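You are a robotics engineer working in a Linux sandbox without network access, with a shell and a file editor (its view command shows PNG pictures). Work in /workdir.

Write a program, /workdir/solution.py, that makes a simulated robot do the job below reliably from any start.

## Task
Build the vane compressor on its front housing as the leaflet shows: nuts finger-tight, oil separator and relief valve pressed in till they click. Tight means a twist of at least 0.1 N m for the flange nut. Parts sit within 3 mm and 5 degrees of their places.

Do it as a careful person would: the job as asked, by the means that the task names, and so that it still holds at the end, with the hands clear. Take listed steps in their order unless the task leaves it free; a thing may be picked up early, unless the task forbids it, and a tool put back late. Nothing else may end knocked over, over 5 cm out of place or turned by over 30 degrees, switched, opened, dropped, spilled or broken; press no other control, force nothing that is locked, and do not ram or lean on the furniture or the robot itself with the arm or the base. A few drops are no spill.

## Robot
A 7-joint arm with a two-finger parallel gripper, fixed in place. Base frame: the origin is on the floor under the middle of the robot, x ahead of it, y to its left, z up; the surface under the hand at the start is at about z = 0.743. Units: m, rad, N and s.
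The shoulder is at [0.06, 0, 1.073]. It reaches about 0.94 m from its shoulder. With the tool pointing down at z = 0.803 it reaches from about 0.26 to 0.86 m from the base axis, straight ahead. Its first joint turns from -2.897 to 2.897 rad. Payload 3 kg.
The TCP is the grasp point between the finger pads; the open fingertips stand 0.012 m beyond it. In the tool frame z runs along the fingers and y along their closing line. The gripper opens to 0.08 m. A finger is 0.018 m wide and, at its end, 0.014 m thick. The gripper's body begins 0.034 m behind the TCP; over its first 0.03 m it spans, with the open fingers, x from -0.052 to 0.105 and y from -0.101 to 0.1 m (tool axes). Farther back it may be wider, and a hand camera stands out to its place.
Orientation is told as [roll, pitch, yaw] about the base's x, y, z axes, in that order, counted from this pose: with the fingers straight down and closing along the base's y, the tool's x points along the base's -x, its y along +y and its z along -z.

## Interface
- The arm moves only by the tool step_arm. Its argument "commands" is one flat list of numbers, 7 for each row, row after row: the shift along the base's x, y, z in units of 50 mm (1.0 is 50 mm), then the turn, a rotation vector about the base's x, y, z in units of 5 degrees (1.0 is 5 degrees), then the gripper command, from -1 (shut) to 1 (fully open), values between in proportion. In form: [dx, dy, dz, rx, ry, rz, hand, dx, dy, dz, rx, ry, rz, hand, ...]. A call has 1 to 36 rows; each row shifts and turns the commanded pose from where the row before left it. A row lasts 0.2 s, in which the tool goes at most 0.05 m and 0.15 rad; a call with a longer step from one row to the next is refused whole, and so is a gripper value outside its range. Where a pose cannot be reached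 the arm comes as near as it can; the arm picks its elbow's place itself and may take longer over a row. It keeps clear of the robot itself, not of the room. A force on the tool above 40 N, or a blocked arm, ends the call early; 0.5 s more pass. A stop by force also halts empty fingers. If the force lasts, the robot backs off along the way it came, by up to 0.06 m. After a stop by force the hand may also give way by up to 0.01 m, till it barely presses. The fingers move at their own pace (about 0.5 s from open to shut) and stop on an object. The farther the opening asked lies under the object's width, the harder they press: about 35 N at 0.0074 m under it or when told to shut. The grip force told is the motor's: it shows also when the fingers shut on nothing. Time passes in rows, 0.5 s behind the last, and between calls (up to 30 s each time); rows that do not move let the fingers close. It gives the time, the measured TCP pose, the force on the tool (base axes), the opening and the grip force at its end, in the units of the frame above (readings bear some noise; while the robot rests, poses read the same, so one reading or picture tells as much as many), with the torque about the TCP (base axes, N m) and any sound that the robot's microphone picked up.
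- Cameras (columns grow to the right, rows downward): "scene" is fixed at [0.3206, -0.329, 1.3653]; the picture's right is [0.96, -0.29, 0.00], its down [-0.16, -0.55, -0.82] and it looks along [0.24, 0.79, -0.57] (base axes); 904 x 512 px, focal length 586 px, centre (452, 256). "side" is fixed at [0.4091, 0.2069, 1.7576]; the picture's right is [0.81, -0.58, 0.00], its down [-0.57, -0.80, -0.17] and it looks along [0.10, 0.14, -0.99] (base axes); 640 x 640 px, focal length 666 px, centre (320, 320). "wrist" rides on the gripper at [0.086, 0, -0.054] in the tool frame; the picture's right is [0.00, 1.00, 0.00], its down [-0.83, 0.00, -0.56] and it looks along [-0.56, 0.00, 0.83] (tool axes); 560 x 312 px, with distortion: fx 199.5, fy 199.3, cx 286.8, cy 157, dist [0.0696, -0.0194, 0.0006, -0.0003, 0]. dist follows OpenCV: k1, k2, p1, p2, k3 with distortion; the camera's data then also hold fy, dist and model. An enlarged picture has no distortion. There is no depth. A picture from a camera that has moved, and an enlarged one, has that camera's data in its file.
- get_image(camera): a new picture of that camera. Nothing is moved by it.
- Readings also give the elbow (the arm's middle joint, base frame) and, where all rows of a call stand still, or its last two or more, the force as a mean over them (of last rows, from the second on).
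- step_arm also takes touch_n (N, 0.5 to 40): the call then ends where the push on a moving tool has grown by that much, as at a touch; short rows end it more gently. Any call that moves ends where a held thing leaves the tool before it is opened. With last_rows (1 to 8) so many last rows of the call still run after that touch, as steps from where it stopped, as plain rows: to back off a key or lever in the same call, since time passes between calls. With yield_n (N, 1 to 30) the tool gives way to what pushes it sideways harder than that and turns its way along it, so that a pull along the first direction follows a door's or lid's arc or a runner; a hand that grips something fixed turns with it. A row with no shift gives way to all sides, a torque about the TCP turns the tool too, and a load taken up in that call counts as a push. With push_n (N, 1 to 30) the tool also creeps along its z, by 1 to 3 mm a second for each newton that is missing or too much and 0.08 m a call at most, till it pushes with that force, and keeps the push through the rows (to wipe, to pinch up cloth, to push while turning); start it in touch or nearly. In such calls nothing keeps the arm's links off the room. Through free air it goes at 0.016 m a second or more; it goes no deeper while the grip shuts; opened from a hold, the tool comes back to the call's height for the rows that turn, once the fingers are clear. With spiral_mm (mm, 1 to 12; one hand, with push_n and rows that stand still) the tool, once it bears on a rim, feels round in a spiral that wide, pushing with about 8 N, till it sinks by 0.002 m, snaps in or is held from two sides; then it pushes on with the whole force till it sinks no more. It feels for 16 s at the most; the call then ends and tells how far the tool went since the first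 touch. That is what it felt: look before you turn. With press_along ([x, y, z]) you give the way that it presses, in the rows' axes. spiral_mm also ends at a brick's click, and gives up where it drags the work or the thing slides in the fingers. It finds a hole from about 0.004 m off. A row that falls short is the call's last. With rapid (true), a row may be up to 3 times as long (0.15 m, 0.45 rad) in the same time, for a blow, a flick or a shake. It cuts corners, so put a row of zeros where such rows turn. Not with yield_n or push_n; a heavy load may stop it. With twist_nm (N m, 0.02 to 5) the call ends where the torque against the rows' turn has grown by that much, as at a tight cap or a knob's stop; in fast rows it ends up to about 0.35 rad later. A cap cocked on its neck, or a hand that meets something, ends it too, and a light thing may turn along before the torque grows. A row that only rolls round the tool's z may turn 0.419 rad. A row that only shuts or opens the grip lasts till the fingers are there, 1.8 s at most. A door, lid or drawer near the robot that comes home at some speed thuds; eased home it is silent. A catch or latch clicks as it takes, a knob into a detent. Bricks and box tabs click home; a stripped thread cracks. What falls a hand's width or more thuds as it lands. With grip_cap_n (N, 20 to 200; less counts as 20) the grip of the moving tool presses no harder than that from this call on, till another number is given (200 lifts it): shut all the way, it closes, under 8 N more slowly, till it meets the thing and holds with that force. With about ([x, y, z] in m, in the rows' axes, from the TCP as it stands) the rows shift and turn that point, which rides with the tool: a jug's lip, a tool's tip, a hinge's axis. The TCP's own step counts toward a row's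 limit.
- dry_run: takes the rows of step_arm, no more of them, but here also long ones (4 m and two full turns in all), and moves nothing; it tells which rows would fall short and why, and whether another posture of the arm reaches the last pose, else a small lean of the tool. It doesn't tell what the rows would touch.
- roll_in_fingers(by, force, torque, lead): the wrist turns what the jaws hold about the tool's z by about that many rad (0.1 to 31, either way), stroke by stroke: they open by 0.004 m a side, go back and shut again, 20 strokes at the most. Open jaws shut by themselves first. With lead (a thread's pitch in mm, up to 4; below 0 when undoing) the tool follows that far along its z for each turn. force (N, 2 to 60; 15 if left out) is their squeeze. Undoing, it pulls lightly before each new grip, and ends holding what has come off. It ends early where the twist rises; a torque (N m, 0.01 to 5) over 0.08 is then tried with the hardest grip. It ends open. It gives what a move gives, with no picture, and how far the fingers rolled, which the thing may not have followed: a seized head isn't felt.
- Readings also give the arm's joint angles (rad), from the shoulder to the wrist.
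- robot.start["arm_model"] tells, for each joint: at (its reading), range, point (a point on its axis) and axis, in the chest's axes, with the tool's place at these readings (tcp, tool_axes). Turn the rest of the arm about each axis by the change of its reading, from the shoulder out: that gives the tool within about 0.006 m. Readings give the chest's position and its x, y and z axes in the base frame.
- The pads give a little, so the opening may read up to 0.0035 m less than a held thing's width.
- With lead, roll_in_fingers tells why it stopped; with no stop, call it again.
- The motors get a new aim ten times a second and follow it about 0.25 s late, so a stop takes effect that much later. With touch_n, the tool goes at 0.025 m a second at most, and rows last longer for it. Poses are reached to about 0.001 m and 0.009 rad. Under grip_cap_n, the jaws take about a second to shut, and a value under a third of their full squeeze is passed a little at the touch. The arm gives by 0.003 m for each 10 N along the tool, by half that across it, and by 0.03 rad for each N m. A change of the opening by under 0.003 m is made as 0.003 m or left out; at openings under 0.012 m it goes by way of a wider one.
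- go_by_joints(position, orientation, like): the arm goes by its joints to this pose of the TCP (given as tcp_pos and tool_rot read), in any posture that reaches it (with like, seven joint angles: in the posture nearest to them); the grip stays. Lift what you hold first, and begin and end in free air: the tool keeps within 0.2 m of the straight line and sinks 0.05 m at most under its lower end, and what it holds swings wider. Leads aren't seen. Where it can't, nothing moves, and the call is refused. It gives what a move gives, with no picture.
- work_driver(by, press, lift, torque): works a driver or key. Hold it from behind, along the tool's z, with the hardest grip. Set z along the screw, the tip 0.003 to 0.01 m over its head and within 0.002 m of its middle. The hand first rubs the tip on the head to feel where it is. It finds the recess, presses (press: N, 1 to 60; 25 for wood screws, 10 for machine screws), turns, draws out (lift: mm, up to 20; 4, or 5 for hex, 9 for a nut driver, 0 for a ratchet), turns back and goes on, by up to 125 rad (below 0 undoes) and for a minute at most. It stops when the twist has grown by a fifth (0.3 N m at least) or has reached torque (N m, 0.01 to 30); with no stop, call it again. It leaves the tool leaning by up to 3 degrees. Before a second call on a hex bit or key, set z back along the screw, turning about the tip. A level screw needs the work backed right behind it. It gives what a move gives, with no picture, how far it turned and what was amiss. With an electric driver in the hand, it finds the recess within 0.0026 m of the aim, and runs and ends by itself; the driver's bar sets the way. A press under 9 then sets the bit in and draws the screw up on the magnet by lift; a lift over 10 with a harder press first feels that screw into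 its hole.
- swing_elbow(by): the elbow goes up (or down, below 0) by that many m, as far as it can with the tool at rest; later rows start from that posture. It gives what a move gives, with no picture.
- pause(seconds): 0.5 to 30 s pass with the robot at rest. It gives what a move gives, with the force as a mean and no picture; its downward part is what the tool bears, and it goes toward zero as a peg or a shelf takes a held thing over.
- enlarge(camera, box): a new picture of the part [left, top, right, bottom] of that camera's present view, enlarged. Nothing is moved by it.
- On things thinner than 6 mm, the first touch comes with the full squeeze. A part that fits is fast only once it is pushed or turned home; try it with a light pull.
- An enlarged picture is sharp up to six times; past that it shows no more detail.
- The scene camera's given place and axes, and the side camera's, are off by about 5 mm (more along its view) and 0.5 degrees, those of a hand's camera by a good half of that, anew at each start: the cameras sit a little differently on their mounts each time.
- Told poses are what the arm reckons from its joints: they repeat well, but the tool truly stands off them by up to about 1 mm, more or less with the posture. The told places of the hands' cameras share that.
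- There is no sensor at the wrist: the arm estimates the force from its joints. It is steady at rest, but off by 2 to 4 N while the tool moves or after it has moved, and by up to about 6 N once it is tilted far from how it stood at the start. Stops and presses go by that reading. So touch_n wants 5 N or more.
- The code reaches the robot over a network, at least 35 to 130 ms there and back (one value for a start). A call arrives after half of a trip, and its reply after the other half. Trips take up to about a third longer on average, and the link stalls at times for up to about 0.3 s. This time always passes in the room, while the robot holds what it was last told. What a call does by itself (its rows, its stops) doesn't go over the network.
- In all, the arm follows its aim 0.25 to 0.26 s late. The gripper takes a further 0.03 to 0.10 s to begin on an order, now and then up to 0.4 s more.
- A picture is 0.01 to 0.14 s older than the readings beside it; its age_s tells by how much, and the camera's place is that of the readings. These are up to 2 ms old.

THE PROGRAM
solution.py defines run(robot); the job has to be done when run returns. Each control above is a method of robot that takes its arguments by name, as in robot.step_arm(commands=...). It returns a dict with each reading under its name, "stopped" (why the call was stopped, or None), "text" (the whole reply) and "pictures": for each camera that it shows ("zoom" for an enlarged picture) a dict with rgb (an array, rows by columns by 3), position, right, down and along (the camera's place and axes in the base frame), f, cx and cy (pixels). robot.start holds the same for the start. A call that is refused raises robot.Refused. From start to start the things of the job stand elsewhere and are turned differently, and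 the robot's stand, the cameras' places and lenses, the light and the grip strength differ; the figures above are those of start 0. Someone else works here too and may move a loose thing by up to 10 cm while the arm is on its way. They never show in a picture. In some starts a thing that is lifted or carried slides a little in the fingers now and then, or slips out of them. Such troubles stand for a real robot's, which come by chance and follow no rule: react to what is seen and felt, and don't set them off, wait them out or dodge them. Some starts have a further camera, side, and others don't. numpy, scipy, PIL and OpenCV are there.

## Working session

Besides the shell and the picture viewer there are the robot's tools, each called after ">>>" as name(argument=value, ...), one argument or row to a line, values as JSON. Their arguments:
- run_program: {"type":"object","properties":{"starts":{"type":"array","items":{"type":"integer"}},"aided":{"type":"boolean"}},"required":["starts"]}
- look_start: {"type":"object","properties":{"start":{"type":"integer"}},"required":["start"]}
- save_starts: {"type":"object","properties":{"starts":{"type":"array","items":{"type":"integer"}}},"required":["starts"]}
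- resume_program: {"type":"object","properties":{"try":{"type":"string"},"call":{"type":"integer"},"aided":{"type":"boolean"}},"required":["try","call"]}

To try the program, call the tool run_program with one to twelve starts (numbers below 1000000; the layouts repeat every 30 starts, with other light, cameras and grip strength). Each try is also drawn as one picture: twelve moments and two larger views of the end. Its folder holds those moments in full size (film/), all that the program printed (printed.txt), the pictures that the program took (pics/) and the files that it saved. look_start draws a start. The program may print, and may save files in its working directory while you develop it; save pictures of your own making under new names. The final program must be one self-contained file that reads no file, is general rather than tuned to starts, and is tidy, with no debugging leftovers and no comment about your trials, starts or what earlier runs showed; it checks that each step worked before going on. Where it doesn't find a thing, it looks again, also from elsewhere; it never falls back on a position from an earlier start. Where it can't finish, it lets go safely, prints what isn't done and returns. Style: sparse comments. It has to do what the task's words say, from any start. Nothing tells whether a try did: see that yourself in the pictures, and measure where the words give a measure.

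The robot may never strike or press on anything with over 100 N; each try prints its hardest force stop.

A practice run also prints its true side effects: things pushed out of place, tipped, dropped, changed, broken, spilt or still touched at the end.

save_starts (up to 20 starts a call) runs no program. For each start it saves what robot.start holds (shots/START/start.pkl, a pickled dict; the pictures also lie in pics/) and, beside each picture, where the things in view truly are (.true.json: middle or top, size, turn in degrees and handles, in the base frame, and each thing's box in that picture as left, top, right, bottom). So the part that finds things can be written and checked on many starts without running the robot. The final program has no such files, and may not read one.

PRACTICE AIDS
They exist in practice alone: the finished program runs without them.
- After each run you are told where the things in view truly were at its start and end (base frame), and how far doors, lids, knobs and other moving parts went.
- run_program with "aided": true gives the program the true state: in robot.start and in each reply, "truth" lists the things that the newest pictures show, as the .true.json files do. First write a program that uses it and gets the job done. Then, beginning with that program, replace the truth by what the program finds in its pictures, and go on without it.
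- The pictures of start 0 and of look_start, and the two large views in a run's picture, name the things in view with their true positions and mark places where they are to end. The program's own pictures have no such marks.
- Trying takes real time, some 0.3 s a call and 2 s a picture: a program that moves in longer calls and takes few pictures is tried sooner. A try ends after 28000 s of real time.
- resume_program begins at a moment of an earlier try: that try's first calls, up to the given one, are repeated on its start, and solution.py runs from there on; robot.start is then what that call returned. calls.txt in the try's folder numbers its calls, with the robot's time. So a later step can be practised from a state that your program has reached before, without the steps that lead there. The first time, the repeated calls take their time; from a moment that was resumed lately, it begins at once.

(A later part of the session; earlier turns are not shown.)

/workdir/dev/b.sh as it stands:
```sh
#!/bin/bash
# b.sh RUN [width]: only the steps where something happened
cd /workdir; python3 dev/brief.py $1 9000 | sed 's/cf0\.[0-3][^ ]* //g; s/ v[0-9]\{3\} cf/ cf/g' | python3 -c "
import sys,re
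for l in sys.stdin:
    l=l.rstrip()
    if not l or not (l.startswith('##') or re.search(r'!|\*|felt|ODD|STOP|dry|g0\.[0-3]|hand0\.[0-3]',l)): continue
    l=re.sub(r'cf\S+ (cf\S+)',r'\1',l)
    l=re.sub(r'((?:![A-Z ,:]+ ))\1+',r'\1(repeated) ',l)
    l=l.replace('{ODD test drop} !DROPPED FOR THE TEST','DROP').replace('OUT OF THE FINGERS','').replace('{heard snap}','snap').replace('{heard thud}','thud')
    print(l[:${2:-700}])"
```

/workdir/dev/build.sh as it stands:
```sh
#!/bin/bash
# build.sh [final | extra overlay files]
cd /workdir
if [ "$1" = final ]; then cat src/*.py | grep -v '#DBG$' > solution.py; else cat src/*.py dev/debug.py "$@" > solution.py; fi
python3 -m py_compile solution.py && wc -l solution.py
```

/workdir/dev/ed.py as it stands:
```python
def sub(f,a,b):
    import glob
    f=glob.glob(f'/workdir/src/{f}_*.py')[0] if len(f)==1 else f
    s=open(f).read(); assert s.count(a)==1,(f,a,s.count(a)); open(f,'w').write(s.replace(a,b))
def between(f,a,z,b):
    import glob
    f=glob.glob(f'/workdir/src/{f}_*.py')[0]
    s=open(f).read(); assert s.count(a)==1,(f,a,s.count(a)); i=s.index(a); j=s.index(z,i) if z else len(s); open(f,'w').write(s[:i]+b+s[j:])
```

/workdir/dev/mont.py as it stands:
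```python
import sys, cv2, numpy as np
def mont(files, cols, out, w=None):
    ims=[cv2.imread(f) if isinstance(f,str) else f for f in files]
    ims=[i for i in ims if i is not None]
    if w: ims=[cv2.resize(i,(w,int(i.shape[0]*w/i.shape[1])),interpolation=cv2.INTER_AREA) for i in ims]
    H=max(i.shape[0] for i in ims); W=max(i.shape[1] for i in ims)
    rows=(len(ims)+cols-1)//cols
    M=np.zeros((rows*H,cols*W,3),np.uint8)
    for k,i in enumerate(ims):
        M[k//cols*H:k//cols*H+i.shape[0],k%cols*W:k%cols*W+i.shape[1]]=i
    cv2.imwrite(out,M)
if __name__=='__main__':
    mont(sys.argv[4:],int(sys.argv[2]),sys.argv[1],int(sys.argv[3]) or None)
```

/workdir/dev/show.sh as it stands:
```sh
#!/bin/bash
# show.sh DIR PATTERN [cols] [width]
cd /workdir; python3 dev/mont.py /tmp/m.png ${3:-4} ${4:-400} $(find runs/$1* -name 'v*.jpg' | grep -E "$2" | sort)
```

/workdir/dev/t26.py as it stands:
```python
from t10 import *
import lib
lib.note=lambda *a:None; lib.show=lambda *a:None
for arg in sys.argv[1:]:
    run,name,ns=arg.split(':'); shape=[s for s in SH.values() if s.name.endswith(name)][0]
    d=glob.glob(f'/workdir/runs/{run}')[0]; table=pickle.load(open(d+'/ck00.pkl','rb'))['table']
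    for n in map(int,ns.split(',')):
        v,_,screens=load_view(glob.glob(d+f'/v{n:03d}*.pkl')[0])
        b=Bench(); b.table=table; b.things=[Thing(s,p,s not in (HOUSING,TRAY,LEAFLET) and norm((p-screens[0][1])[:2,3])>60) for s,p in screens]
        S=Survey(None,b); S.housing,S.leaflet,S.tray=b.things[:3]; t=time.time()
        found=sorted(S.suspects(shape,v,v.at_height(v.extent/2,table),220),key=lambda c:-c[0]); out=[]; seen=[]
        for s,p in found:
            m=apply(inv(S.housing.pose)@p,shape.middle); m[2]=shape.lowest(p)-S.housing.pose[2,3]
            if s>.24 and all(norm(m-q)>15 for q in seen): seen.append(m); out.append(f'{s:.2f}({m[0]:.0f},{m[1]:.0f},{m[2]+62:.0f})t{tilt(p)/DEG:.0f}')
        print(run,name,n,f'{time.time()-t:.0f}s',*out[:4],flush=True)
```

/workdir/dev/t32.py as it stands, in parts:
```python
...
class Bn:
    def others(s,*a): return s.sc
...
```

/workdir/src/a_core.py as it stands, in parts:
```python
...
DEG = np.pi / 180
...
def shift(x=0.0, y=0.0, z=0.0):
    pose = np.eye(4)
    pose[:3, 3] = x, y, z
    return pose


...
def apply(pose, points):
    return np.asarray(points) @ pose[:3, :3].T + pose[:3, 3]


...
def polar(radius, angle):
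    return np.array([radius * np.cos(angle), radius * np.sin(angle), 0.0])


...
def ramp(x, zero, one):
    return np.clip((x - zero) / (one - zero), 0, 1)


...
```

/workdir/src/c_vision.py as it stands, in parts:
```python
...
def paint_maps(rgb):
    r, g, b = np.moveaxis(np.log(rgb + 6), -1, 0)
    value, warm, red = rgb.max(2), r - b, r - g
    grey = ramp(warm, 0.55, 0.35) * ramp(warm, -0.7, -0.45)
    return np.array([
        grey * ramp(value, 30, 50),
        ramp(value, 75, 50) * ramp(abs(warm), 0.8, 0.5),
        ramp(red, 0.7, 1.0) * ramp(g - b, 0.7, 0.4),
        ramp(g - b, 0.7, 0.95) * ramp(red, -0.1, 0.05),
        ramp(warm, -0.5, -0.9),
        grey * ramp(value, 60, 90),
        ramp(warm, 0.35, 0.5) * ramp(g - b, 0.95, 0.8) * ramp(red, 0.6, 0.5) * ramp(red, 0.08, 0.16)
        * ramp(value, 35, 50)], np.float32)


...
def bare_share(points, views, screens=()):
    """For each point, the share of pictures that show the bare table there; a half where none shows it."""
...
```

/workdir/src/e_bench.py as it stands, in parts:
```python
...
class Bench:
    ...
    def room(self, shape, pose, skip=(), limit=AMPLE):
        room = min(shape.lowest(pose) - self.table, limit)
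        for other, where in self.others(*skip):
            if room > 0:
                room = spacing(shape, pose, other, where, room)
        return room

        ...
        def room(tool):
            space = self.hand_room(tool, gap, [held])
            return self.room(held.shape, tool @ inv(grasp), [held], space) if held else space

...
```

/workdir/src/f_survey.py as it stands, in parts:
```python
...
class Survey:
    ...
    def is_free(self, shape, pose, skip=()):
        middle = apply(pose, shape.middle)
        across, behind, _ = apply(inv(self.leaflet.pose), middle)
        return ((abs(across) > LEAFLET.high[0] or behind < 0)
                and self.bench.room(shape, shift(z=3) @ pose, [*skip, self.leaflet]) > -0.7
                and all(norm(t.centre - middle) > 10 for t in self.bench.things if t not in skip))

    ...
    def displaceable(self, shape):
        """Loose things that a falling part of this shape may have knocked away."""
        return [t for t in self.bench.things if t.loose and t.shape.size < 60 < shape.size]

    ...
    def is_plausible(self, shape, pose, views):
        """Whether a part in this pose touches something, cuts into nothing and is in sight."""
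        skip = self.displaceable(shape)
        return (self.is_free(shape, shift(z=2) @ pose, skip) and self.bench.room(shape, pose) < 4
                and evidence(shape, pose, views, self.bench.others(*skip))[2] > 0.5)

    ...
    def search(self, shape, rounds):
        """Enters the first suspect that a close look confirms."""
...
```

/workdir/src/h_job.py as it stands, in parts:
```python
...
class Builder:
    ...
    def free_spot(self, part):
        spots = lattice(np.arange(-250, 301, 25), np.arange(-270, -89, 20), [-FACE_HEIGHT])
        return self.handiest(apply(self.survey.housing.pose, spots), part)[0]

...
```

View /tmp/m.png

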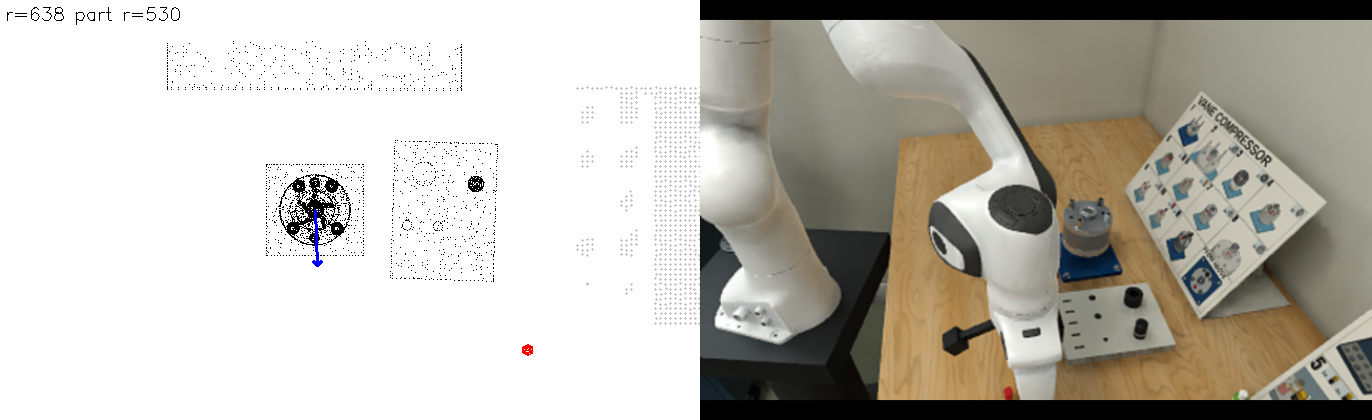

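```bash
cd /workdir/dev && cat > t35.py <<'E'
# all saved search views of black parts: top suspects
import re,glob,sys
out=[]
for d in sorted(glob.glob('/workdir/runs/02[5-9]_*')+glob.glob('/workdir/runs/030_*')):
    cur=None; got={}
    for l in open(d+'/printed.txt'):
        m=re.search(r'===== (.*) (\d+) ',l)
        if m: cur=(m[1].split()[-1],m[2])
        m=re.search(r'< v(\d+)_search',l)
        if m and cur and cur[0] in('vane','separator'): got.setdefault(cur,[]).append(m[1])
    for (nm,k),ns in got.items(): out.append(f'{d[14:]}:{nm}:{",".join(ns[:3 if "030_start33" in d else 1])}')
print(*out)
E
A=$(python3 t35.py); echo $A | wc -w; cp -r ../src /tmp/src_old
PYTHONPATH=.:$PYTHONPATH timeout 280 python3 t26.py $A > /tmp/o1 2>&1 &
sleep 5; PYTHONPATH=. python3 - <<'E'
from ed import *
sub('c',"ramp(value, 75, 50) * ramp(abs(warm), 0.8, 0.5),","ramp(value, 80, 55) * ramp(warm, 1.2, 0.85) * ramp(warm, -0.8, -0.5),")
sub('h',"np.arange(-250, 301, 25)","np.arange(-250, 151, 25)")
sub('f','''        """Whether a part in this pose touches something, cuts into nothing and is in sight."""
        skip = self.displaceable(shape)
        return (self.is_free(shape, shift(z=2) @ pose, skip) and self.bench.room(shape, pose) < 4
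''','''        """Whether a part in this pose touches something, cuts into nothing, is over the table and in sight."""
        skip = self.displaceable(shape)
        ring = np.array([polar(shape.radius + 10, k * 30 * DEG) for k in range(12)])
        ring += [*apply(pose, shape.middle)[:2], self.bench.table]
        return (self.is_free(shape, shift(z=2) @ pose, skip) and self.bench.room(shape, pose) < 4
                and bare_share(ring, views, self.bench.others()).mean() > 0.25
''')
E
PYTHONPATH=.:$PYTHONPATH timeout 400 python3 t26.py $A > /tmp/o2 2>&1; wait; paste -d'\n' <(cut -d' ' -f1-6 /tmp/o1) <(cut -d' ' -f4-6 /tmp/o2) | paste - - 
```

```text
39
025_start13 vane 61 6s 0.78(210,-65,18)t90 0.44(221,-82,18)t0	6s 0.78(210,-65,18)t90 0.62(437,-52,0)t0
025_start13 vane 75 1s 0.85(299,-210,-0)t90 0.57(449,-62,-0)t0	1s 0.85(299,-210,-0)t90 0.71(445,-118,-0)t0
025_start6 vane 49 4s 0.92(211,-128,18)t90 0.68(212,-141,0)t0	4s 0.92(211,-128,18)t90 0.68(212,-141,0)t0
025_start6 separator 161 4s 0.70(252,-30,18)t90 0.49(433,-40,0)t90	4s 0.70(252,-30,18)t90 0.43(253,-46,18)t0
026_start1 vane 32 3s 0.67(209,-92,5)t0 0.41(209,-81,18)t90	4s 0.76(209,-92,5)t0 0.45(209,-81,18)t90
026_start1 vane 44 4s 0.37(158,-99,18)t90 0.28(159,-84,18)t90	5s 0.39(158,-99,18)t90 0.33(-10,-36,102)t90
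026_start1 separator 108 2s 0.63(344,24,-0)t90 0.37(413,-48,-0)t0	3s 0.62(344,24,-0)t90 0.40(413,-48,-0)t0
026_start14 vane 34 4s 0.88(183,-44,18)t90 0.36(173,-57,0)t90	5s 0.88(183,-44,18)t90 0.37(173,-57,0)t90
027_start13 vane 34 4s 0.79(189,-89,18)t90 0.38(182,36,18)t0	5s 0.79(189,-89,18)t90 0.38(182,36,18)t0
027_start14 vane 25 4s 0.43(218,-22,5)t0	4s 0.44(218,-22,5)t0
027_start14 vane 34 6s 0.90(182,-71,-0)t90 0.34(166,-24,5)t0	6s 0.90(182,-71,-0)t90 0.34(166,-24,5)t0
027_start14 vane 43 7s 0.68(158,24,18)t90 0.65(189,-63,-0)t0	7s 0.68(158,24,18)t90 0.65(189,-63,-0)t0
027_start14 vane 65 4s 0.82(173,1,18)t90 0.40(192,-23,5)t0	4s 0.82(173,1,18)t90 0.42(192,-23,5)t0
027_start8 vane 37 5s 0.89(220,-126,-0)t90 0.39(205,-129,-0)t0	5s 0.89(220,-126,-0)t90 0.39(205,-129,-0)t0
027_start8 vane 50 1s 0.83(124,-230,-0)t90 0.30(139,-236,-0)t90	1s 0.83(124,-230,-0)t90 0.32(139,-236,-0)t90
027_start8 separator 126 2s 0.63(239,30,10)t0 0.38(430,115,0)t0	2s 0.62(239,30,10)t0 0.45(449,72,-0)t180
029_start10 vane 19 4s 0.90(208,-94,-0)t90 0.67(212,-111,-0)t0	4s 0.90(208,-94,-0)t90 0.67(212,-111,-0)t0
029_start10 vane 34 1s 0.83(-200,-189,-0)t90 0.37(-186,-181,-0)t90	1s 0.83(-200,-189,-0)t90 0.33(-183,-180,-0)t90
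029_start10 vane 55 1s 0.86(-199,-190,-0)t90 0.32(-185,-183,-0)t90	1s 0.86(-199,-190,-0)t90 0.33(-213,-198,-0)t90
029_start10 separator 139 2s 0.37(429,120,0)t0 0.36(445,132,-0)t180	2s 0.37(429,120,0)t0 0.36(445,132,-0)t180
029_start14 vane 19 4s 0.86(214,-0,18)t90 0.51(214,-17,18)t0	4s 0.86(214,-0,18)t90 0.51(214,-17,18)t0
029_start14 vane 29 5s 0.87(139,-15,18)t90 0.61(140,-26,5)t0	6s 0.87(139,-15,18)t90 0.61(140,-26,5)t0
029_start14 vane 44 1s 0.84(200,-210,-0)t90 0.27(185,-201,-0)t90	1s 0.84(200,-210,-0)t90 0.32(185,-201,-0)t90
029_start7 vane 16 7s 0.88(288,-61,0)t90 0.56(457,-55,-0)t90	7s 0.88(288,-61,0)t90 0.56(457,-55,-0)t90
029_start7 vane 23 5s 0.56(193,-138,0)t0 0.48(195,-81,5)t0	5s 0.82(193,-138,0)t0 0.50(195,-81,5)t0
029_start7 vane 34 4s 0.92(194,-137,-0)t90 0.50(195,-119,-0)t0	4s 0.92(194,-137,-0)t90 0.50(195,-119,-0)t0
029_start7 vane 63 1s 0.89(274,-270,0)t90 0.39(435,-132,-0)t0	1s 0.89(274,-270,0)t90 0.44(435,-132,-0)t0
029_start7 separator 146 2s 0.70(234,22,18)t90 0.39(228,7,18)t180	2s 0.70(234,22,18)t90 0.42(443,68,-0)t180
029_start9 vane 36 4s 0.78(214,-111,18)t90 0.64(436,-54,-0)t0	4s 0.78(214,-111,18)t90 0.64(436,-54,-0)t0
029_start9 vane 46 4s 0.73(153,-84,18)t90 0.62(151,-102,18)t0	4s 0.73(153,-84,18)t90 0.62(151,-102,18)t0
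029_start9 vane 69 10s 0.27(11,-26,102)t0	11s 0.29(11,-26,102)t0 0.28(-42,14,102)t0
029_start9 separator 165 2s 0.48(256,-36,18)t90 0.39(450,72,-0)t180	2s 0.48(256,-36,18)t90 0.47(450,72,-0)t180
030_start31 vane 19 0s 0.83(446,-119,0)t0 0.70(456,-104,0)t90	1s 0.85(300,-252,-0)t0 0.84(446,-119,0)t0
030_start32 vane 20 0s 0.40(-248,-231,-0)t0	0s 0.80(-248,-231,-0)t0
030_start33 vane 24 0s	0s 0.54(-49,-271,-0)t0
030_start33 vane 25 1s 0.58(18,-436,-0)t0 0.53(21,-421,0)t0	1s 0.83(-50,-271,-0)t0 0.60(5,-420,0)t0
030_start33 vane 28 1s 0.63(-72,-426,0)t0 0.62(-29,-482,-0)t0	1s 0.81(-49,-271,-0)t0 0.63(-72,-426,0)t0
030_start33 vane 34 0s	0s 0.70(-50,-271,-0)t0
030_start33 vane 35 1s 0.59(19,-435,-0)t0 0.58(6,-420,0)t0	1s 0.83(-50,-271,-0)t0 0.59(19,-435,-0)t0
030_start33 vane 38 1s 0.61(-72,-426,-0)t0 0.61(-29,-482,-0)t0	1s 0.80(-49,-272,-0)t0 0.61(-72,-426,-0)t0
030_start33 vane 44 0s	0s 0.63(-49,-271,-0)t0
030_start33 vane 45 1s 0.59(5,-420,0)t0 0.57(18,-434,-0)t0	1s 0.82(-50,-271,-0)t0 0.59(7,-437,0)t90
030_start33 vane 48 1s 0.63(-29,-482,0)t0 0.61(-72,-426,-0)t0	1s 0.80(-49,-272,-0)t0 0.61(-72,-426,-0)t0
030_start33 vane 54 0s	0s 0.53(-49,-271,-0)t0
030_start33 vane 55 1s 0.62(-145,-478,0)t0 0.60(5,-421,0)t0	1s 0.84(-50,-271,-0)t0 0.60(5,-421,0)t0
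030_start33 vane 58 1s 0.64(-29,-483,0)t0 0.59(-63,-458,-0)t0	1s 0.80(-49,-272,-0)t0 0.62(-72,-426,0)t0
030_start34 vane 19 1s 0.84(317,-224,-0)t90 0.56(444,-119,0)t0	1s 0.84(317,-224,-0)t90 0.68(444,-119,0)t0
```

```bash
cd /workdir && dev/build.sh
```

```text
2154 solution.py
```

>>> run_program(
  starts=[35,36,37,38],
)

```text
start 35: the program ran to its end; ended at 1362 s after 751 calls; force stops 0; side effects: none; picture: runs/031_start35/film.png
truly, at the start (base frame, m): needle bearing middle [0.497, 0.199, 0.745], turned 159.0 degrees; needle bearing middle [0.853, 0.316, 0.745], turned 166.0 degrees; oval cylinder middle [0.752, 0.393, 0.757], turned 15.0 degrees; slotted rotor middle [0.719, 0.098, 0.789], turned -34.0 degrees; vane middle [0.629, 0.044, 0.762], turned 12.0 degrees; vane middle [0.634, 0.019, 0.762], turned 12.0 degrees; vane middle [0.639, -0.007, 0.762], turned 12.0 degrees; vane middle [0.644, -0.032, 0.762], turned 12.0 degrees; vane middle [0.649, -0.058, 0.762], turned 12.0 degrees; valve sleeve middle [0.882, 0.23, 0.757], turned 95.0 degrees; valve sleeve middle [0.883, 0.073, 0.757], turned 72.0 degrees; end plate middle [0.567, 0.562, 0.75], turned 72.0 degrees; flange nut middle [0.605, 0.313, 0.746], turned -126.0 degrees; flange nut middle [0.591, 0.183, 0.746], turned 79.0 degrees; flange nut middle [0.64, 0.225, 0.746], turned -75.0 degrees; flange nut middle [0.615, 0.114, 0.746], turned -83.0 degrees
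truly, at the end (base frame, m): needle bearing middle [0.736, 0.25, 0.858], turned 165.0 degrees; needle bearing middle [0.736, 0.25, 0.792], turned -26.0 degrees; oval cylinder middle [0.737, 0.249, 0.819], turned -77.0 degrees; slotted rotor middle [0.736, 0.25, 0.813], turned 1.0 degrees; vane middle [0.752, 0.258, 0.819], turned 1.0 degrees; vane middle [0.749, 0.237, 0.819], turned -70.0 degrees; vane middle [0.728, 0.233, 0.819], turned -142.0 degrees; vane middle [0.718, 0.252, 0.819], turned 146.0 degrees; vane middle [0.733, 0.268, 0.819], turned 73.0 degrees; valve sleeve middle [0.698, 0.24, 0.819], turned 2.0 degrees; valve sleeve middle [0.775, 0.257, 0.819], turned 175.0 degrees; end plate middle [0.736, 0.249, 0.852], turned -77.0 degrees; flange nut middle [0.764, 0.28, 0.862], turned -91.0 degrees; flange nut middle [0.774, 0.234, 0.862], turned 89.0 degrees; flange nut middle [0.717, 0.213, 0.862], turned -91.0 degrees; flange nut middle [0.703, 0.274, 0.862], turned -91.0 degrees

start 36: the program ran to its end; ended at 3479 s after 2608 calls; force stops 0; side effects: none; picture: runs/031_start36/film.png
truly, at the start (base frame, m): needle bearing middle [0.505, 0.083, 0.742], turned -80.0 degrees; needle bearing middle [0.781, -0.015, 0.742], turned -75.0 degrees; oval cylinder middle [0.511, 0.186, 0.754], turned -13.0 degrees; slotted rotor middle [0.403, -0.055, 0.786], turned 126.0 degrees; vane middle [0.526, -0.154, 0.759], turned -19.0 degrees; vane middle [0.517, -0.178, 0.759], turned -19.0 degrees; vane middle [0.509, -0.203, 0.759], turned -19.0 degrees; vane middle [0.5, -0.227, 0.759], turned -19.0 degrees; vane middle [0.492, -0.252, 0.759], turned -19.0 degrees; valve sleeve middle [0.705, -0.269, 0.754], turned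 148.0 degrees; valve sleeve middle [0.617, -0.105, 0.754], turned 134.0 degrees; end plate middle [0.684, 0.106, 0.747], turned -103.0 degrees; flange nut middle [0.494, -0.033, 0.743], turned -86.0 degrees; flange nut middle [0.592, 0.08, 0.743], turned 28.0 degrees; flange nut middle [0.56, 0.005, 0.743], turned -82.0 degrees; flange nut middle [0.564, -0.106, 0.743], turned -134.0 degrees
truly, at the end (base frame, m): needle bearing middle [0.659, -0.034, 0.854], turned -76.0 degrees; needle bearing middle [0.658, -0.034, 0.788], turned -63.0 degrees; oval cylinder middle [0.659, -0.035, 0.816], turned -103.0 degrees; slotted rotor middle [0.659, -0.034, 0.81], turned 115.0 degrees; vane middle [0.677, -0.035, 0.816], turned -29.0 degrees; vane middle [0.663, -0.052, 0.816], turned -101.0 degrees; vane middle [0.643, -0.044, 0.816], turned -173.0 degrees; vane middle [0.644, -0.023, 0.816], turned 115.0 degrees; vane middle [0.665, -0.017, 0.816], turned 44.0 degrees; valve sleeve middle [0.62, -0.025, 0.816], turned -117.0 degrees; valve sleeve middle [0.697, -0.043, 0.816], turned 152.0 degrees; end plate middle [0.658, -0.034, 0.849], turned -103.0 degrees; flange nut middle [0.494, -0.033, 0.743], turned -86.0 degrees; flange nut middle [0.685, -0.065, 0.859], turned 81.0 degrees; flange nut middle [0.56, 0.005, 0.743], turned -82.0 degrees; flange nut middle [0.564, -0.106, 0.743], turned -134.0 degrees

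start 37: the program ran to its end; ended at 1145 s after 684 calls; force stops 0; side effects: none; picture: runs/031_start37/film.png
truly, at the start (base frame, m): needle bearing middle [0.251, 0.787, 0.757], turned -58.0 degrees; needle bearing middle [0.392, 0.745, 0.757], turned 137.0 degrees; oval cylinder middle [0.361, 0.313, 0.769], turned 2.0 degrees; slotted rotor middle [0.729, 0.441, 0.801], turned -98.0 degrees; vane middle [0.562, 0.342, 0.774], turned 40.0 degrees; vane middle [0.579, 0.322, 0.774], turned 40.0 degrees; vane middle [0.596, 0.302, 0.774], turned 40.0 degrees; vane middle [0.613, 0.282, 0.774], turned 40.0 degrees; vane middle [0.63, 0.263, 0.774], turned 40.0 degrees; valve sleeve middle [0.436, 0.241, 0.769], turned -110.0 degrees; valve sleeve middle [0.526, 0.641, 0.769], turned 2.0 degrees; end plate middle [0.331, 0.554, 0.762], turned -127.0 degrees; flange nut middle [0.39, 0.487, 0.758], turned -73.0 degrees; flange nut middle [0.451, 0.361, 0.758], turned 143.0 degrees; flange nut middle [0.464, 0.418, 0.758], turned -57.0 degrees; flange nut middle [0.478, 0.332, 0.758], turned -50.0 degrees
truly, at the end (base frame, m): needle bearing middle [0.533, 0.504, 0.87], turned -53.0 degrees; needle bearing middle [0.533, 0.504, 0.804], turned -66.0 degrees; oval cylinder middle [0.533, 0.504, 0.831], turned -50.0 degrees; slotted rotor middle [0.533, 0.504, 0.825], turned -121.0 degrees; vane middle [0.545, 0.518, 0.831], turned 23.0 degrees; vane middle [0.55, 0.497, 0.831], turned -49.0 degrees; vane middle [0.531, 0.486, 0.831], turned -120.0 degrees; vane middle [0.515, 0.5, 0.831], turned 167.0 degrees; vane middle [0.523, 0.52, 0.831], turned 95.0 degrees; valve sleeve middle [0.503, 0.479, 0.831], turned -101.0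 degrees; valve sleeve middle [0.563, 0.529, 0.831], turned 83.0 degrees; end plate middle [0.533, 0.504, 0.864], turned -49.0 degrees; flange nut middle [0.543, 0.544, 0.874], turned -62.0 degrees; flange nut middle [0.533, 0.463, 0.874], turned 179.0 degrees; flange nut middle [0.573, 0.508, 0.874], turned -61.0 degrees; flange nut middle [0.492, 0.511, 0.874], turned -60.0 degrees

start 38: the program ran to its end; ended at 1123 s after 684 calls; force stops 0; side effects: none; picture: runs/031_start38/film.png
truly, at the start (base frame, m): needle bearing middle [0.307, 0.645, 0.757], turned 162.0 degrees; needle bearing middle [0.374, 0.699, 0.757], turned -51.0 degrees; oval cylinder middle [0.281, 0.451, 0.769], turned 144.0 degrees; slotted rotor middle [0.841, 0.264, 0.801], turned 34.0 degrees; vane middle [0.601, 0.288, 0.773], turned 43.0 degrees; vane middle [0.619, 0.269, 0.773], turned 43.0 degrees; vane middle [0.637, 0.25, 0.773], turned 43.0 degrees; vane middle [0.654, 0.231, 0.773], turned 43.0 degrees; vane middle [0.672, 0.212, 0.773], turned 43.0 degrees; valve sleeve middle [0.681, 0.456, 0.768], turned -170.0 degrees; valve sleeve middle [0.72, 0.132, 0.768], turned -176.0 degrees; end plate middle [0.428, 0.578, 0.762], turned 120.0 degrees; flange nut middle [0.406, 0.445, 0.758], turned -46.0 degrees; flange nut middle [0.422, 0.374, 0.758], turned -50.0 degrees; flange nut middle [0.492, 0.343, 0.758], turned 81.0 degrees; flange nut middle [0.434, 0.321, 0.758], turned -14.0 degrees
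truly, at the end (base frame, m): needle bearing middle [0.563, 0.448, 0.869], turned 170.0 degrees; needle bearing middle [0.563, 0.449, 0.803], turned -60.0 degrees; oval cylinder middle [0.563, 0.448, 0.831], turned -47.0 degrees; slotted rotor middle [0.563, 0.448, 0.825], turned 28.0 degrees; vane middle [0.574, 0.463, 0.83], turned 28.0 degrees; vane middle [0.58, 0.443, 0.83], turned -44.0 degrees; vane middle [0.563, 0.431, 0.83], turned -117.0 degrees; vane middle [0.546, 0.443, 0.83], turned 172.0 degrees; vane middle [0.553, 0.463, 0.831], turned 100.0 degrees; valve sleeve middle [0.534, 0.421, 0.83], turned 171.0 degrees; valve sleeve middle [0.592, 0.475, 0.83], turned 2.0 degrees; end plate middle [0.563, 0.448, 0.864], turned -47.0 degrees; flange nut middle [0.565, 0.408, 0.874], turned 2.0 degrees; flange nut middle [0.603, 0.454, 0.874], turned 1.0 degrees; flange nut middle [0.571, 0.489, 0.874], turned 121.0 degrees; flange nut middle [0.522, 0.453, 0.874], turned 1.0 degrees
```

```bash
cd /workdir; dev/b.sh 031 600
```

```text
## 031_start35
0 bearing @142s#78: {drag [24.38 -5.54 0. ] 80 (5.3,142.2,-20.8) yaw -70.2 tilt 26.1 0.88} {on top [ 2.24 -1.03 -2.91] [-1.5 -4.2 4.2]} {dragged [ 1.34 -25.13 -2.71] [-0.4 2.2 2.7] None} !THE NEEDLE BEARING LAY WHERE THE FINGERS CANNOT TAKE IT v001 cf0.81(-15.8,122.7,-62.0)t0.0 {drag [ 68.26 -15.51 0. ] 80 (30.5,129.6,-24.1) yaw -81.4 tilt 19.7 0.91} {on top [ 2.11 -0.87 -2.41] [-0.8 -0.4 1.4]} {dragged [ 1.61 -71.47 -2.61] [-1.6 2.4 3.1] None} !THE NEEDLE BEARING LAY WHERE THE FINGERS CANNOT TAKE IT {off course [ 2.71 -2.01 -0.2 ] [ 0. 0. -0.]} cf0.75(52.9,107.5,-62.0)t0.0 plan3.25/lean10 chk
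4 vane @495s#226: plan1.26 chk0.72 v024 in16.4/15.0 pr0.8 g0.39/0.0 idx72
8 sleeve @705s#333: plan1.35/lean20 chk0.79 v037 in1.3/15.0 eased17.8 g0.55/6.9 pr0.7 g0.19/0.0 g0.5/0.0
15 nut @1412s#576: plan0.93*Spot/lean20 chk0.83 v061 in-0.4/0.0 cf0.79(-50.1,-269.9,-62.0)t0.0 plan0.47 chk0.83 v066 in-0.3/1.5 turn-2.0/13.7 g0.58/0.0 g0.58/0.0 turn-5.2/13.2 g0.61/0.0 g0.57/0.0 turn-5.2/13.2 g0.62/0.0 g0.57/0.0 turn-5.2/13.2 g0.6/0.0 g0.52/0.0 turn-5.2/13.2 g0.53/0.0
17 separator @1823s#720: plan0.23 chk0.77 v081 in6.7/8.0 snap g0.76/0.0 pr0.2 g0.75/0.0 !THE COMPRESSOR IS BUILT. {END 1937s} {ODD peak MB 536 cpu 155}
## 031_start36
9 sleeve @580s#311: plan0.35 chk0.73 v035 in16.9/15.0 g0.3/0.0
12 nut @767s#373: plan0.54 chk0.74 v046 in0.5/1.5 !THE FLANGE NUT SLIPPED  g0.6/0.0 turn-19.9/0.0 g0.59/0.0 turn-19.9/0.0 g0.64/0.0 turn-19.9/0.0 g0.63/0.0 plan0.56 chk0.79/4.4mm v052 !THE FLANGE NUT SLIPPED  g0.47/4.1 turn-13.8/0.0 g0.57/0.0 turn-19.9/0.0 g0.64/0.0 turn-19.9/0.0 g0.63/0.0 plan0.54 chk0.76/3.2mm v057 !THE FLANGE NUT SLIPPED  g0.62/0.0 turn-19.9/0.0 g0.64/0.0 turn-19.9/0.0 g0.64/0.0 turn-19.9/0.0 g0.64/0.0 plan0.54 chk0.75/2.9mm v062 !THE FLANGE NUT SLIPPED  g0.58/1.9 turn-14.5/0.0 g0.65/0.0 turn-19.9/0.0 g0.64/0.0 turn-19.9/0.0 g0.64/0.0 plan0.54 chk0.75/3.4mm v067 !THE FLANGE
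## 031_start37
2 rotor @268s#140: plan0.53/lean10 chk0.55 v008 in1.2/40.0 eased1.3 in1.5/40.0 eased1.4 !STOPPED IN ROW 2: IT SANK AND BEARS AGAIN, OR IS HELD FROM TWO SIDES; THE COMMANDED POSE IS NOW THE MEASURED O felt40.3 g0.5/0.0
8 sleeve @585s#306: plan0.89/lean10 chk0.61 v028 in15.5/15.0 g0.29/2.1 pr0.7 g0.3/0.0
17 separator @1584s#653: plan0.2 chk0.65 v066 hand0.45(0.0,0.4,0.5)0.0deg in6.5/8.0 g0.64/0.0 snap pr0.0 g0.54/0.0 !THE COMPRESSOR IS BUILT. {END 1689s} {ODD peak MB 505 cpu 105}
## 031_start38
17 separator @1580s#650: plan0.21 chk0.78 v066 in6.8/8.0 snap g0.79/0.0 pr-0.1 g0.79/0.0 !THE COMPRESSOR IS BUILT. {END 1727s} {ODD peak MB 485 cpu 83}
```

```bash
cd /workdir && awk '/===== flange nut 12/,0' runs/031_start36/printed.txt | grep -v "settled\|raised\|drift" | cut -c1-160 | awk '/turned/{n++; if(n>4 && n%25) next} !/turned/{n=0} {print}' | head -60
```

```text
[767s #373] ===== flange nut 12 618.8
[767s #373] plan 0.54 Seat True part (-95.7,-90.5,-62.0) yaw 132.8 tilt 0.0 grasp (0.0,0.0,19.5) yaw 0.0 tilt 0.0 27.5 lean 0 strain 0
[771s #375]   recheck 0.74 [ 0.1 -0.4 -0. ] -1.0
        < v046_recheck
[775s #380]   gripped 12.2 43.3 [-0.1  2.8 -0.6]
[784s #383]   in hand 0.58 [ 0.   -0.28 -0.69]
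        < v047_hover
[789s #386]   led in 0.5 of 1.5 True [-0.8  3.8  0.4] [0.03 2.17]
the flange nut slipped out of the fingers
[863s #408]   gauge [0.6  0.99 0.96] (-2.1,0.1,-0.0) yaw 35.8 tilt 0.0
        < v048_gauge
[863s #408]   gauged 0.6 0.0
[869s #412]   turned -5.2 0.0 [-0.7  1.4  0.4] 0.01 14.1
[871s #413]   turned -5.4 0.0 [ 0.2  0.5 -0.2] 0.09 14.2
[873s #414]   turned -5.7 0.0 [-0.3  2.  -0.4] 0.06 14.1
[874s #415]   turned -5.9 0.0 [-0.2  0.1 -0.4] -0.04 14.1
[903s #438]   turned -11.2 0.0 [ 0.3  1.1 -0.3] -0.01 13.8
[934s #464]   turned -17.4 0.0 [0.8 0.5 0.5] 0.1 13.9
[956s #478]   gauge [0.59 0.99 0.98] (-2.2,-0.8,-0.0) yaw 1.9 tilt 0.0
        < v049_gauge
[956s #478]   gauged 0.59 0.0
[963s #482]   turned -5.2 0.0 [ 0.1  1.6 -0.2] 0.09 14.2
[964s #483]   turned -5.4 0.0 [0.5 1.4 0.2] -0.04 14.3
[965s #484]   turned -5.7 0.0 [-1.2 -0.2  0.8] 0.0 14.0
[966s #485]   turned -5.9 0.0 [1.  1.8 0.9] 0.01 14.2
[993s #507]   turned -11.2 0.0 [-0.2  1.1  1. ] 0.1 14.1
[1028s #534]   turned -17.4 0.0 [-0.6  0.8 -0.6] -0.03 13.8
[1044s #548]   gauge [0.64 0.99 0.96] (-1.9,-1.2,-0.0) yaw 45.6 tilt 0.0
        < v050_gauge
[1044s #548]   gauged 0.64 0.0
[1050s #552]   turned -5.2 0.0 [0.2 0.9 0.1] 0.05 13.8
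[1051s #553]   turned -5.4 0.0 [ 0.4  1.  -0.7] 0.07 13.8
[1052s #554]   turned -5.7 0.0 [ 0.7  1.1 -0.7] 0.11 13.9
[1054s #555]   turned -5.9 0.0 [ 0.3  1.2 -0.2] -0.02 13.7
[1084s #578]   turned -11.2 0.0 [-0.4  1.3 -0.4] 0.06 13.6
[1115s #604]   turned -17.4 0.0 [-0.6  0.8 -0.9] -0.05 13.9
[1131s #618]   gauge [0.63 0.99 0.97] (-2.0,-0.4,0.0) yaw 8.5 tilt 0.0
        < v051_gauge
[1131s #618]   gauged 0.63 0.0
[1132s #618] plan 0.56 Seat True part (21.5,33.2,54.0) yaw 8.5 tilt 0.0 grasp (0.0,0.0,19.5) yaw 0.0 tilt 0.0 27.5 lean 0 strain 0
[1135s #620]   recheck 0.79 [-4.41  0.19 -0.  ] 1.8
        < v052_recheck
[1140s #626]   gripped 11.8 42.9 [-2.3 -0.1  0.3]
the flange nut slipped out of the fingers
[1144s #628]   gauge [0.37 0.86 0.96] (0.0,-2.1,-0.0) yaw 72.4 tilt 0.0
        < v053_gauge
[1144s #628]   gauged 0.47 4.1
[1177s #642]   turned -0.2 0.0 [-0.6  1.  -1.2] 0.07 13.3
[1178s #643]   turned -0.5 0.0 [-1.6  1.1  0.3] 0.09 13.3
[1179s #644]   turned -0.8 0.0 [-0.2  0.9 -0.4] 0.11 13.4
[1180s #645]   turned -1.0 0.0 [ 0.7  1.1 -0.6] 0.11 13.4
[1199s #667]   turned -6.2 0.0 [-0.9  1.  -1. ] 0.09 13.5
[1235s #694]   turned -12.5 0.0 [-1.   1.6 -1. ] 0.0 13.2
[1250s #702]   gauge [0.57 0.99 1.  ] (-1.9,-0.3,-0.0) yaw 64.5 tilt 0.0
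        < v054_gauge
[1251s #702]   gauged 0.57 0.0
[1260s #706]   turned -5.2 0.0 [0.4 0.8 0.5] -0.01 13.2
[1261s #707]   turned -5.4 0.0 [-1.1  1.8 -1.4] 0.06 13.3
[1262s #708]   turned -5.7 0.0 [-0.6  0.9 -1.4] -0.06 13.3
[1263s #709]   turned -5.9 0.0 [-1.2  1.2 -0.7] 0.06 13.4
```

```bash
cd /workdir && awk '/===== flange nut 12/,0' runs/031_start36/printed.txt | grep  "drift\|settled\|heard" | cut -c1-160 | head -8; sed -n 384,414p runs/031_start36/calls.txt | awk '{printf "%s:%s ", $1,$2}'; dev/show.sh 031_start36 'v0(4[5-9]|5[023])' 3 460
```

```text
[774s #379]   settled 1 [ 0.38 -0.13 -0.3 ] [-0.28 -0.07  0.05]
[784s #383]   drift end plate [0.47 0.95 0.58] [-0.09 -0.93 -0.  ] -0.1 yaw 17
[787s #385]   settled 1 [-0.28 -0.08 -0.6 ] [ 0.03 -0.1  -0.12]
[863s #408]   drift end plate [0.72 0.94 0.4 ] [ 0.06 -1.94 -0.  ] 0.3 yaw -13
[955s #478]   drift end plate [0.46 0.97 0.69] [-1.68  1.1  -0.  ] 0.5 yaw 93
[1044s #548]   drift end plate [0.45 0.97 0.58] [-2.76  1.23 -0.  ] -0.5 yaw 119
[1131s #618]   drift end plate [0.47 0.96 0.64] [-2.69  1.03 -0.  ] 0.2 yaw 103
[1139s #625]   settled 1 [ 0.76 -0.1   0.8 ] [ 0.59 -0.38  0.01]
384:638.1 385:639.6 386:641.7 387:645.4 388:646.2 389:649.5 390:653.1 391:656.4 392:660.0 393:663.3 394:666.8 395:670.0 396:673.5 397:676.7 398:680.5 399:683.7 400:687.4 401:690.7 402:694.6 403:697.9 404:698.1 405:699.5 406:703.4 407:703.5 408:706.4 409:707.6 410:708.7 411:709.7 412:710.9 413:712.0 414:713.0 
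```

View /tmp/m.png

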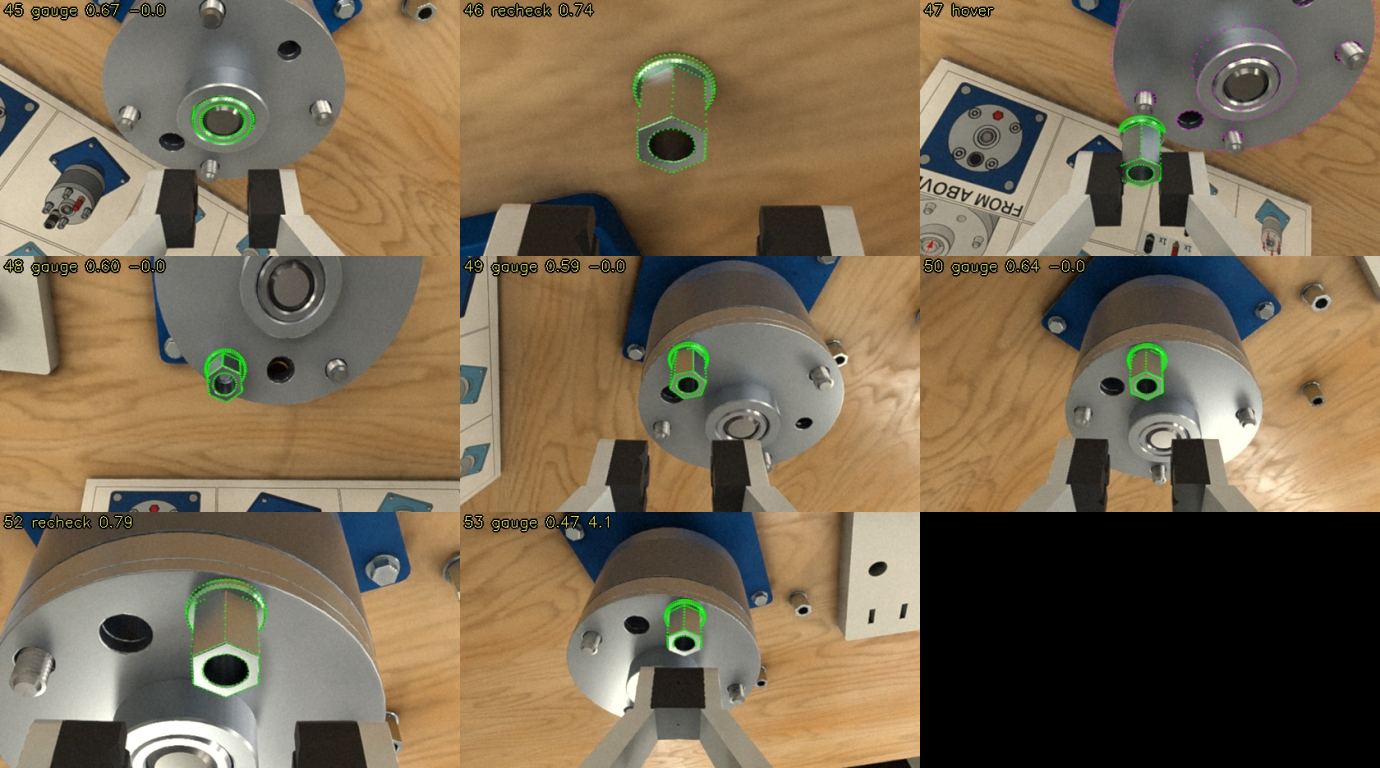

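```bash
cd /workdir && grep  "housing\|calibrated\|touched\|per view" runs/031_start36/printed.txt | cut -c1-250 | head -8; grep "drift\|pressed to\|led in\|=====" runs/031_start36/printed.txt | head -62 | sed 's/^\[[^]]*\] *//; s/drift [a-z ]*\[[^]]*\]/d/; s/  */ /g' | tr '\n' ';' | cut -c1-2600; echo; for d in runs/02[5-9]_* runs/03*; do python3 - $d <<'E'
import sys,re
t=open(sys.argv[1]+'/printed.txt').read()
a=re.search(r'calibrated \(.*?,.*?,(.*?)\)',t); b=re.search(r'touched \(.*?,.*?,(.*?)\)',t); p=[float(x) for x in re.findall(r'pressed to (\S+)',t)]
if a and b: print(sys.argv[1][5:].replace('start',''),round(float(b[1])-float(a[1]),1),p[:3],end=' | ')
E
done
```

```text
[10s #1] housing 0.64 (653.6,-35.7,797.9) yaw -103.5 tilt 0.0
[19s #3] housing close 0.76
[43s #22] calibrated (660.7,-36.6,801.3) yaw -103.4 tilt 0.0 [ 2.91  2.84 -7.91] [ 0.7  -0.5  -0.06] [0.62 0.24 0.54 0.49 0.59 0.18 0.17 0.73]
[48s #26] touched (660.7,-35.9,801.3) yaw -103.4 tilt 0.0 [ 3.38  2.04 -7.75] [ 0.44 -0.42 -0.18] [0.61 0.21 0.7  0.48 0.62 0.18 0.23 0.75 0.59]
[48s #26]    per view [ 0.4 -0.3 -0.  -0.7 -0.5  1.6 -0.1  0.3  0.2 -1.2  0.5  0.4 -0.1  0.2 -0.3 -0.1  0.7 -0.3  0.1 -0.5  2.3  0.2  0.1 -0.2  0.6 -0.2 -0.7]
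[160s #82]   drift front housing [0.69 0.97 0.56] [ 0.49 -0.2  -0.01] 0.1 yaw -13
[176s #92]   drift front housing [0.59 0.97 0.65] [ 0.34  0.05 -0.01] 0.0 yaw -13
[195s #104]   drift front housing [0.65 0.99 0.58] [ 0.56 -0.06 -0.01] 0.1 yaw -13
===== needle bearing 0 107.0;d [ 0.49 -0.2 -0.01] 0.1 yaw -13;led in 1.8 of 2.5 False [-1.3 1.3 3.3] [0.04 0.02];d [ 0.34 0.05 -0.01] 0.0 yaw -13;pressed to -4.9;d [ 0.56 -0.06 -0.01] 0.1 yaw -13;===== oval cylinder 1 165.6;d [0.42 0.16 0. ] -0.1 yaw -13;d [ 0.11 -0.08 -0. ] -0.1 yaw -18;led in 62.1 of 61.4 False [-1.7 0.7 -3.1] [0.52 0.24];d [ 0.59 -0.08 -0. ] 0.0 yaw -18;===== slotted rotor 2 199.1;d [ 0.06 -0.7 -0. ] 0.1 yaw -31;led in 39.7 of 40.0 False [-0.6 1.3 0.7] [ 0.69 -0.19];d [ 0.53 -0.88 -0. ] -0.0 yaw -31;===== vane 3 226.1;d [ 0.24 1.94 -0. ] -0.0 yaw 41;led in 15.6 of 15.0 False [-1.5 1.5 0. ] [0.14 0.16];pressed to 0.7;d [ 1.01 -0.16 -0. ] -0.4 yaw -14;===== vane 4 274.7;d [ 0.29 2.42 -0. ] 6.9 yaw 40;d [-0.03 2.44 -0. ] -0.1 yaw 47;led in 16.6 of 15.0 False [0.1 0.5 0.4] [0.07 1.13];pressed to 0.3;d [ 0.68 0.04 -0. ] 0.4 yaw -14;===== vane 5 323.0;d [-0.09 2.07 -0. ] 4.7 yaw 40;d [-0.03 2.35 -0. ] 0.1 yaw 45;led in 15.5 of 15.0 False [-0.9 0.6 1.2] [-0.08 -0.53];pressed to 1.7;d [ 0.63 -0.19 -0. ] -0.3 yaw -14;===== vane 6 372.8;d [ 0.12 2.67 -0. ] -8.4 yaw 41;d [ 0.38 2.25 -0. ] 11.9 yaw 32;d [0.86 1.72 0. ] -3.1 yaw 44;led in -0.1 of 15.0 True [-0.2 1.7 0.4] [0.79 0.26];d [ 0.35 2.47 -0. ] 3.0 yaw 41;led in 16.3 of 15.0 False [-0.6 1.1 0.5] [-0.1 -0.06];pressed to 0.5;d [ 1.07 0.15 -0. ] -0.1 yaw -13;===== vane 7 433.6;d [ 0.17 2.59 -0. ] 0.8 yaw 40;led in 15.5 of 15.0 False [-0.3 1.3 1.4] [0.64 0.12];pressed to 0.6;d [ 0.85 0.05 -0. ] -0.0 yaw -14;===== valve sleeve 8 482.4;d [-0.87 1.39 -0. ] -0.1 yaw 76;led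 in 22.3 of 22.0 False [0. 1.5 1.3] [ 0.1 -0.03];d [ 1.31 -0.4 -0. ] -0.4 yaw -14;===== valve sleeve 9 520.6;d [ 0.38 2.02 -0. ] -0.2 yaw 46;d [-0.72 2.87 -0. ] -0.2 yaw 76;led in 16.9 of 15.0 False [-1.1 2.8 0.7] [0.42 0.19];d [-1.01 2.95 -0. ] 0.0 yaw 77;===== end plate 10 550.3;d [0.08 0.74 0. ] -0.7 yaw 31;led in 19.3 of 18.0 False [ 0.7 3.5 -1.1] [0.02 0.96];d [0.2 0.7 0. ] -3.1 yaw 32;===== needle bearing 11 576.2;d [ 0.11 0.11 -0. ] 0.1 yaw 32;led in 1.1 of 2.5 False [-3. 1. 6.] [0.16 0.23];

025_1 0.3 [] | 025_10 -0.1 [] | 025_13 -0.2 [-0.0, 0.9, 1.7] | 025_6 0.0 [0.3, 1.1, 1.0] | 025_7 -0.2 [-0.0] | 025_8 -0.3 [] | 026_1 0.4 [0.2, 0.7, 1.0] | 026_10 0.1 [-0.2] | 026_14 -0.1 [0.3, 1.1, 0.9] | 026_8 -0.3 [-0.3] | 027_10 0.0 [14.9, 15.0, 15.0] | 027_13 -0.2 [-0.0, 0.9, 0.5] | 027_14 -0.2 [0.1, 0.9, 0.7] | 027_8 -0.5 [-0.0, 1.0, 1.1] | 029_10 0.1 [0.0, 0.7, 0.6] | 029_14 -0.2 [0.1, 1.0, 0.9] | 029_7 -0.2 [-0.1, 0.8, 1.6] | 029_9 -0.1 [-0.1, 1.4, 0.8] | 030_31 -0.1 [0.1, 1.1, 0.6] | 030_32 0.0 [0.1, 0.7, 0.7] | 030_33 0.3 [0.1, 0.8, 1.2] | 030_34 -0.1 [-0.0, 0.7, 0.9] | 031_35 0.0 [-0.1, 0.6, 0.8] | 031_36 0.0 [-4.9, 0.7, 0.3] | 031_37 0.1 [0.2, 0.8, 0.8] | 031_38 -0.3 [-0.0, 0.9, 1.2] | 
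```

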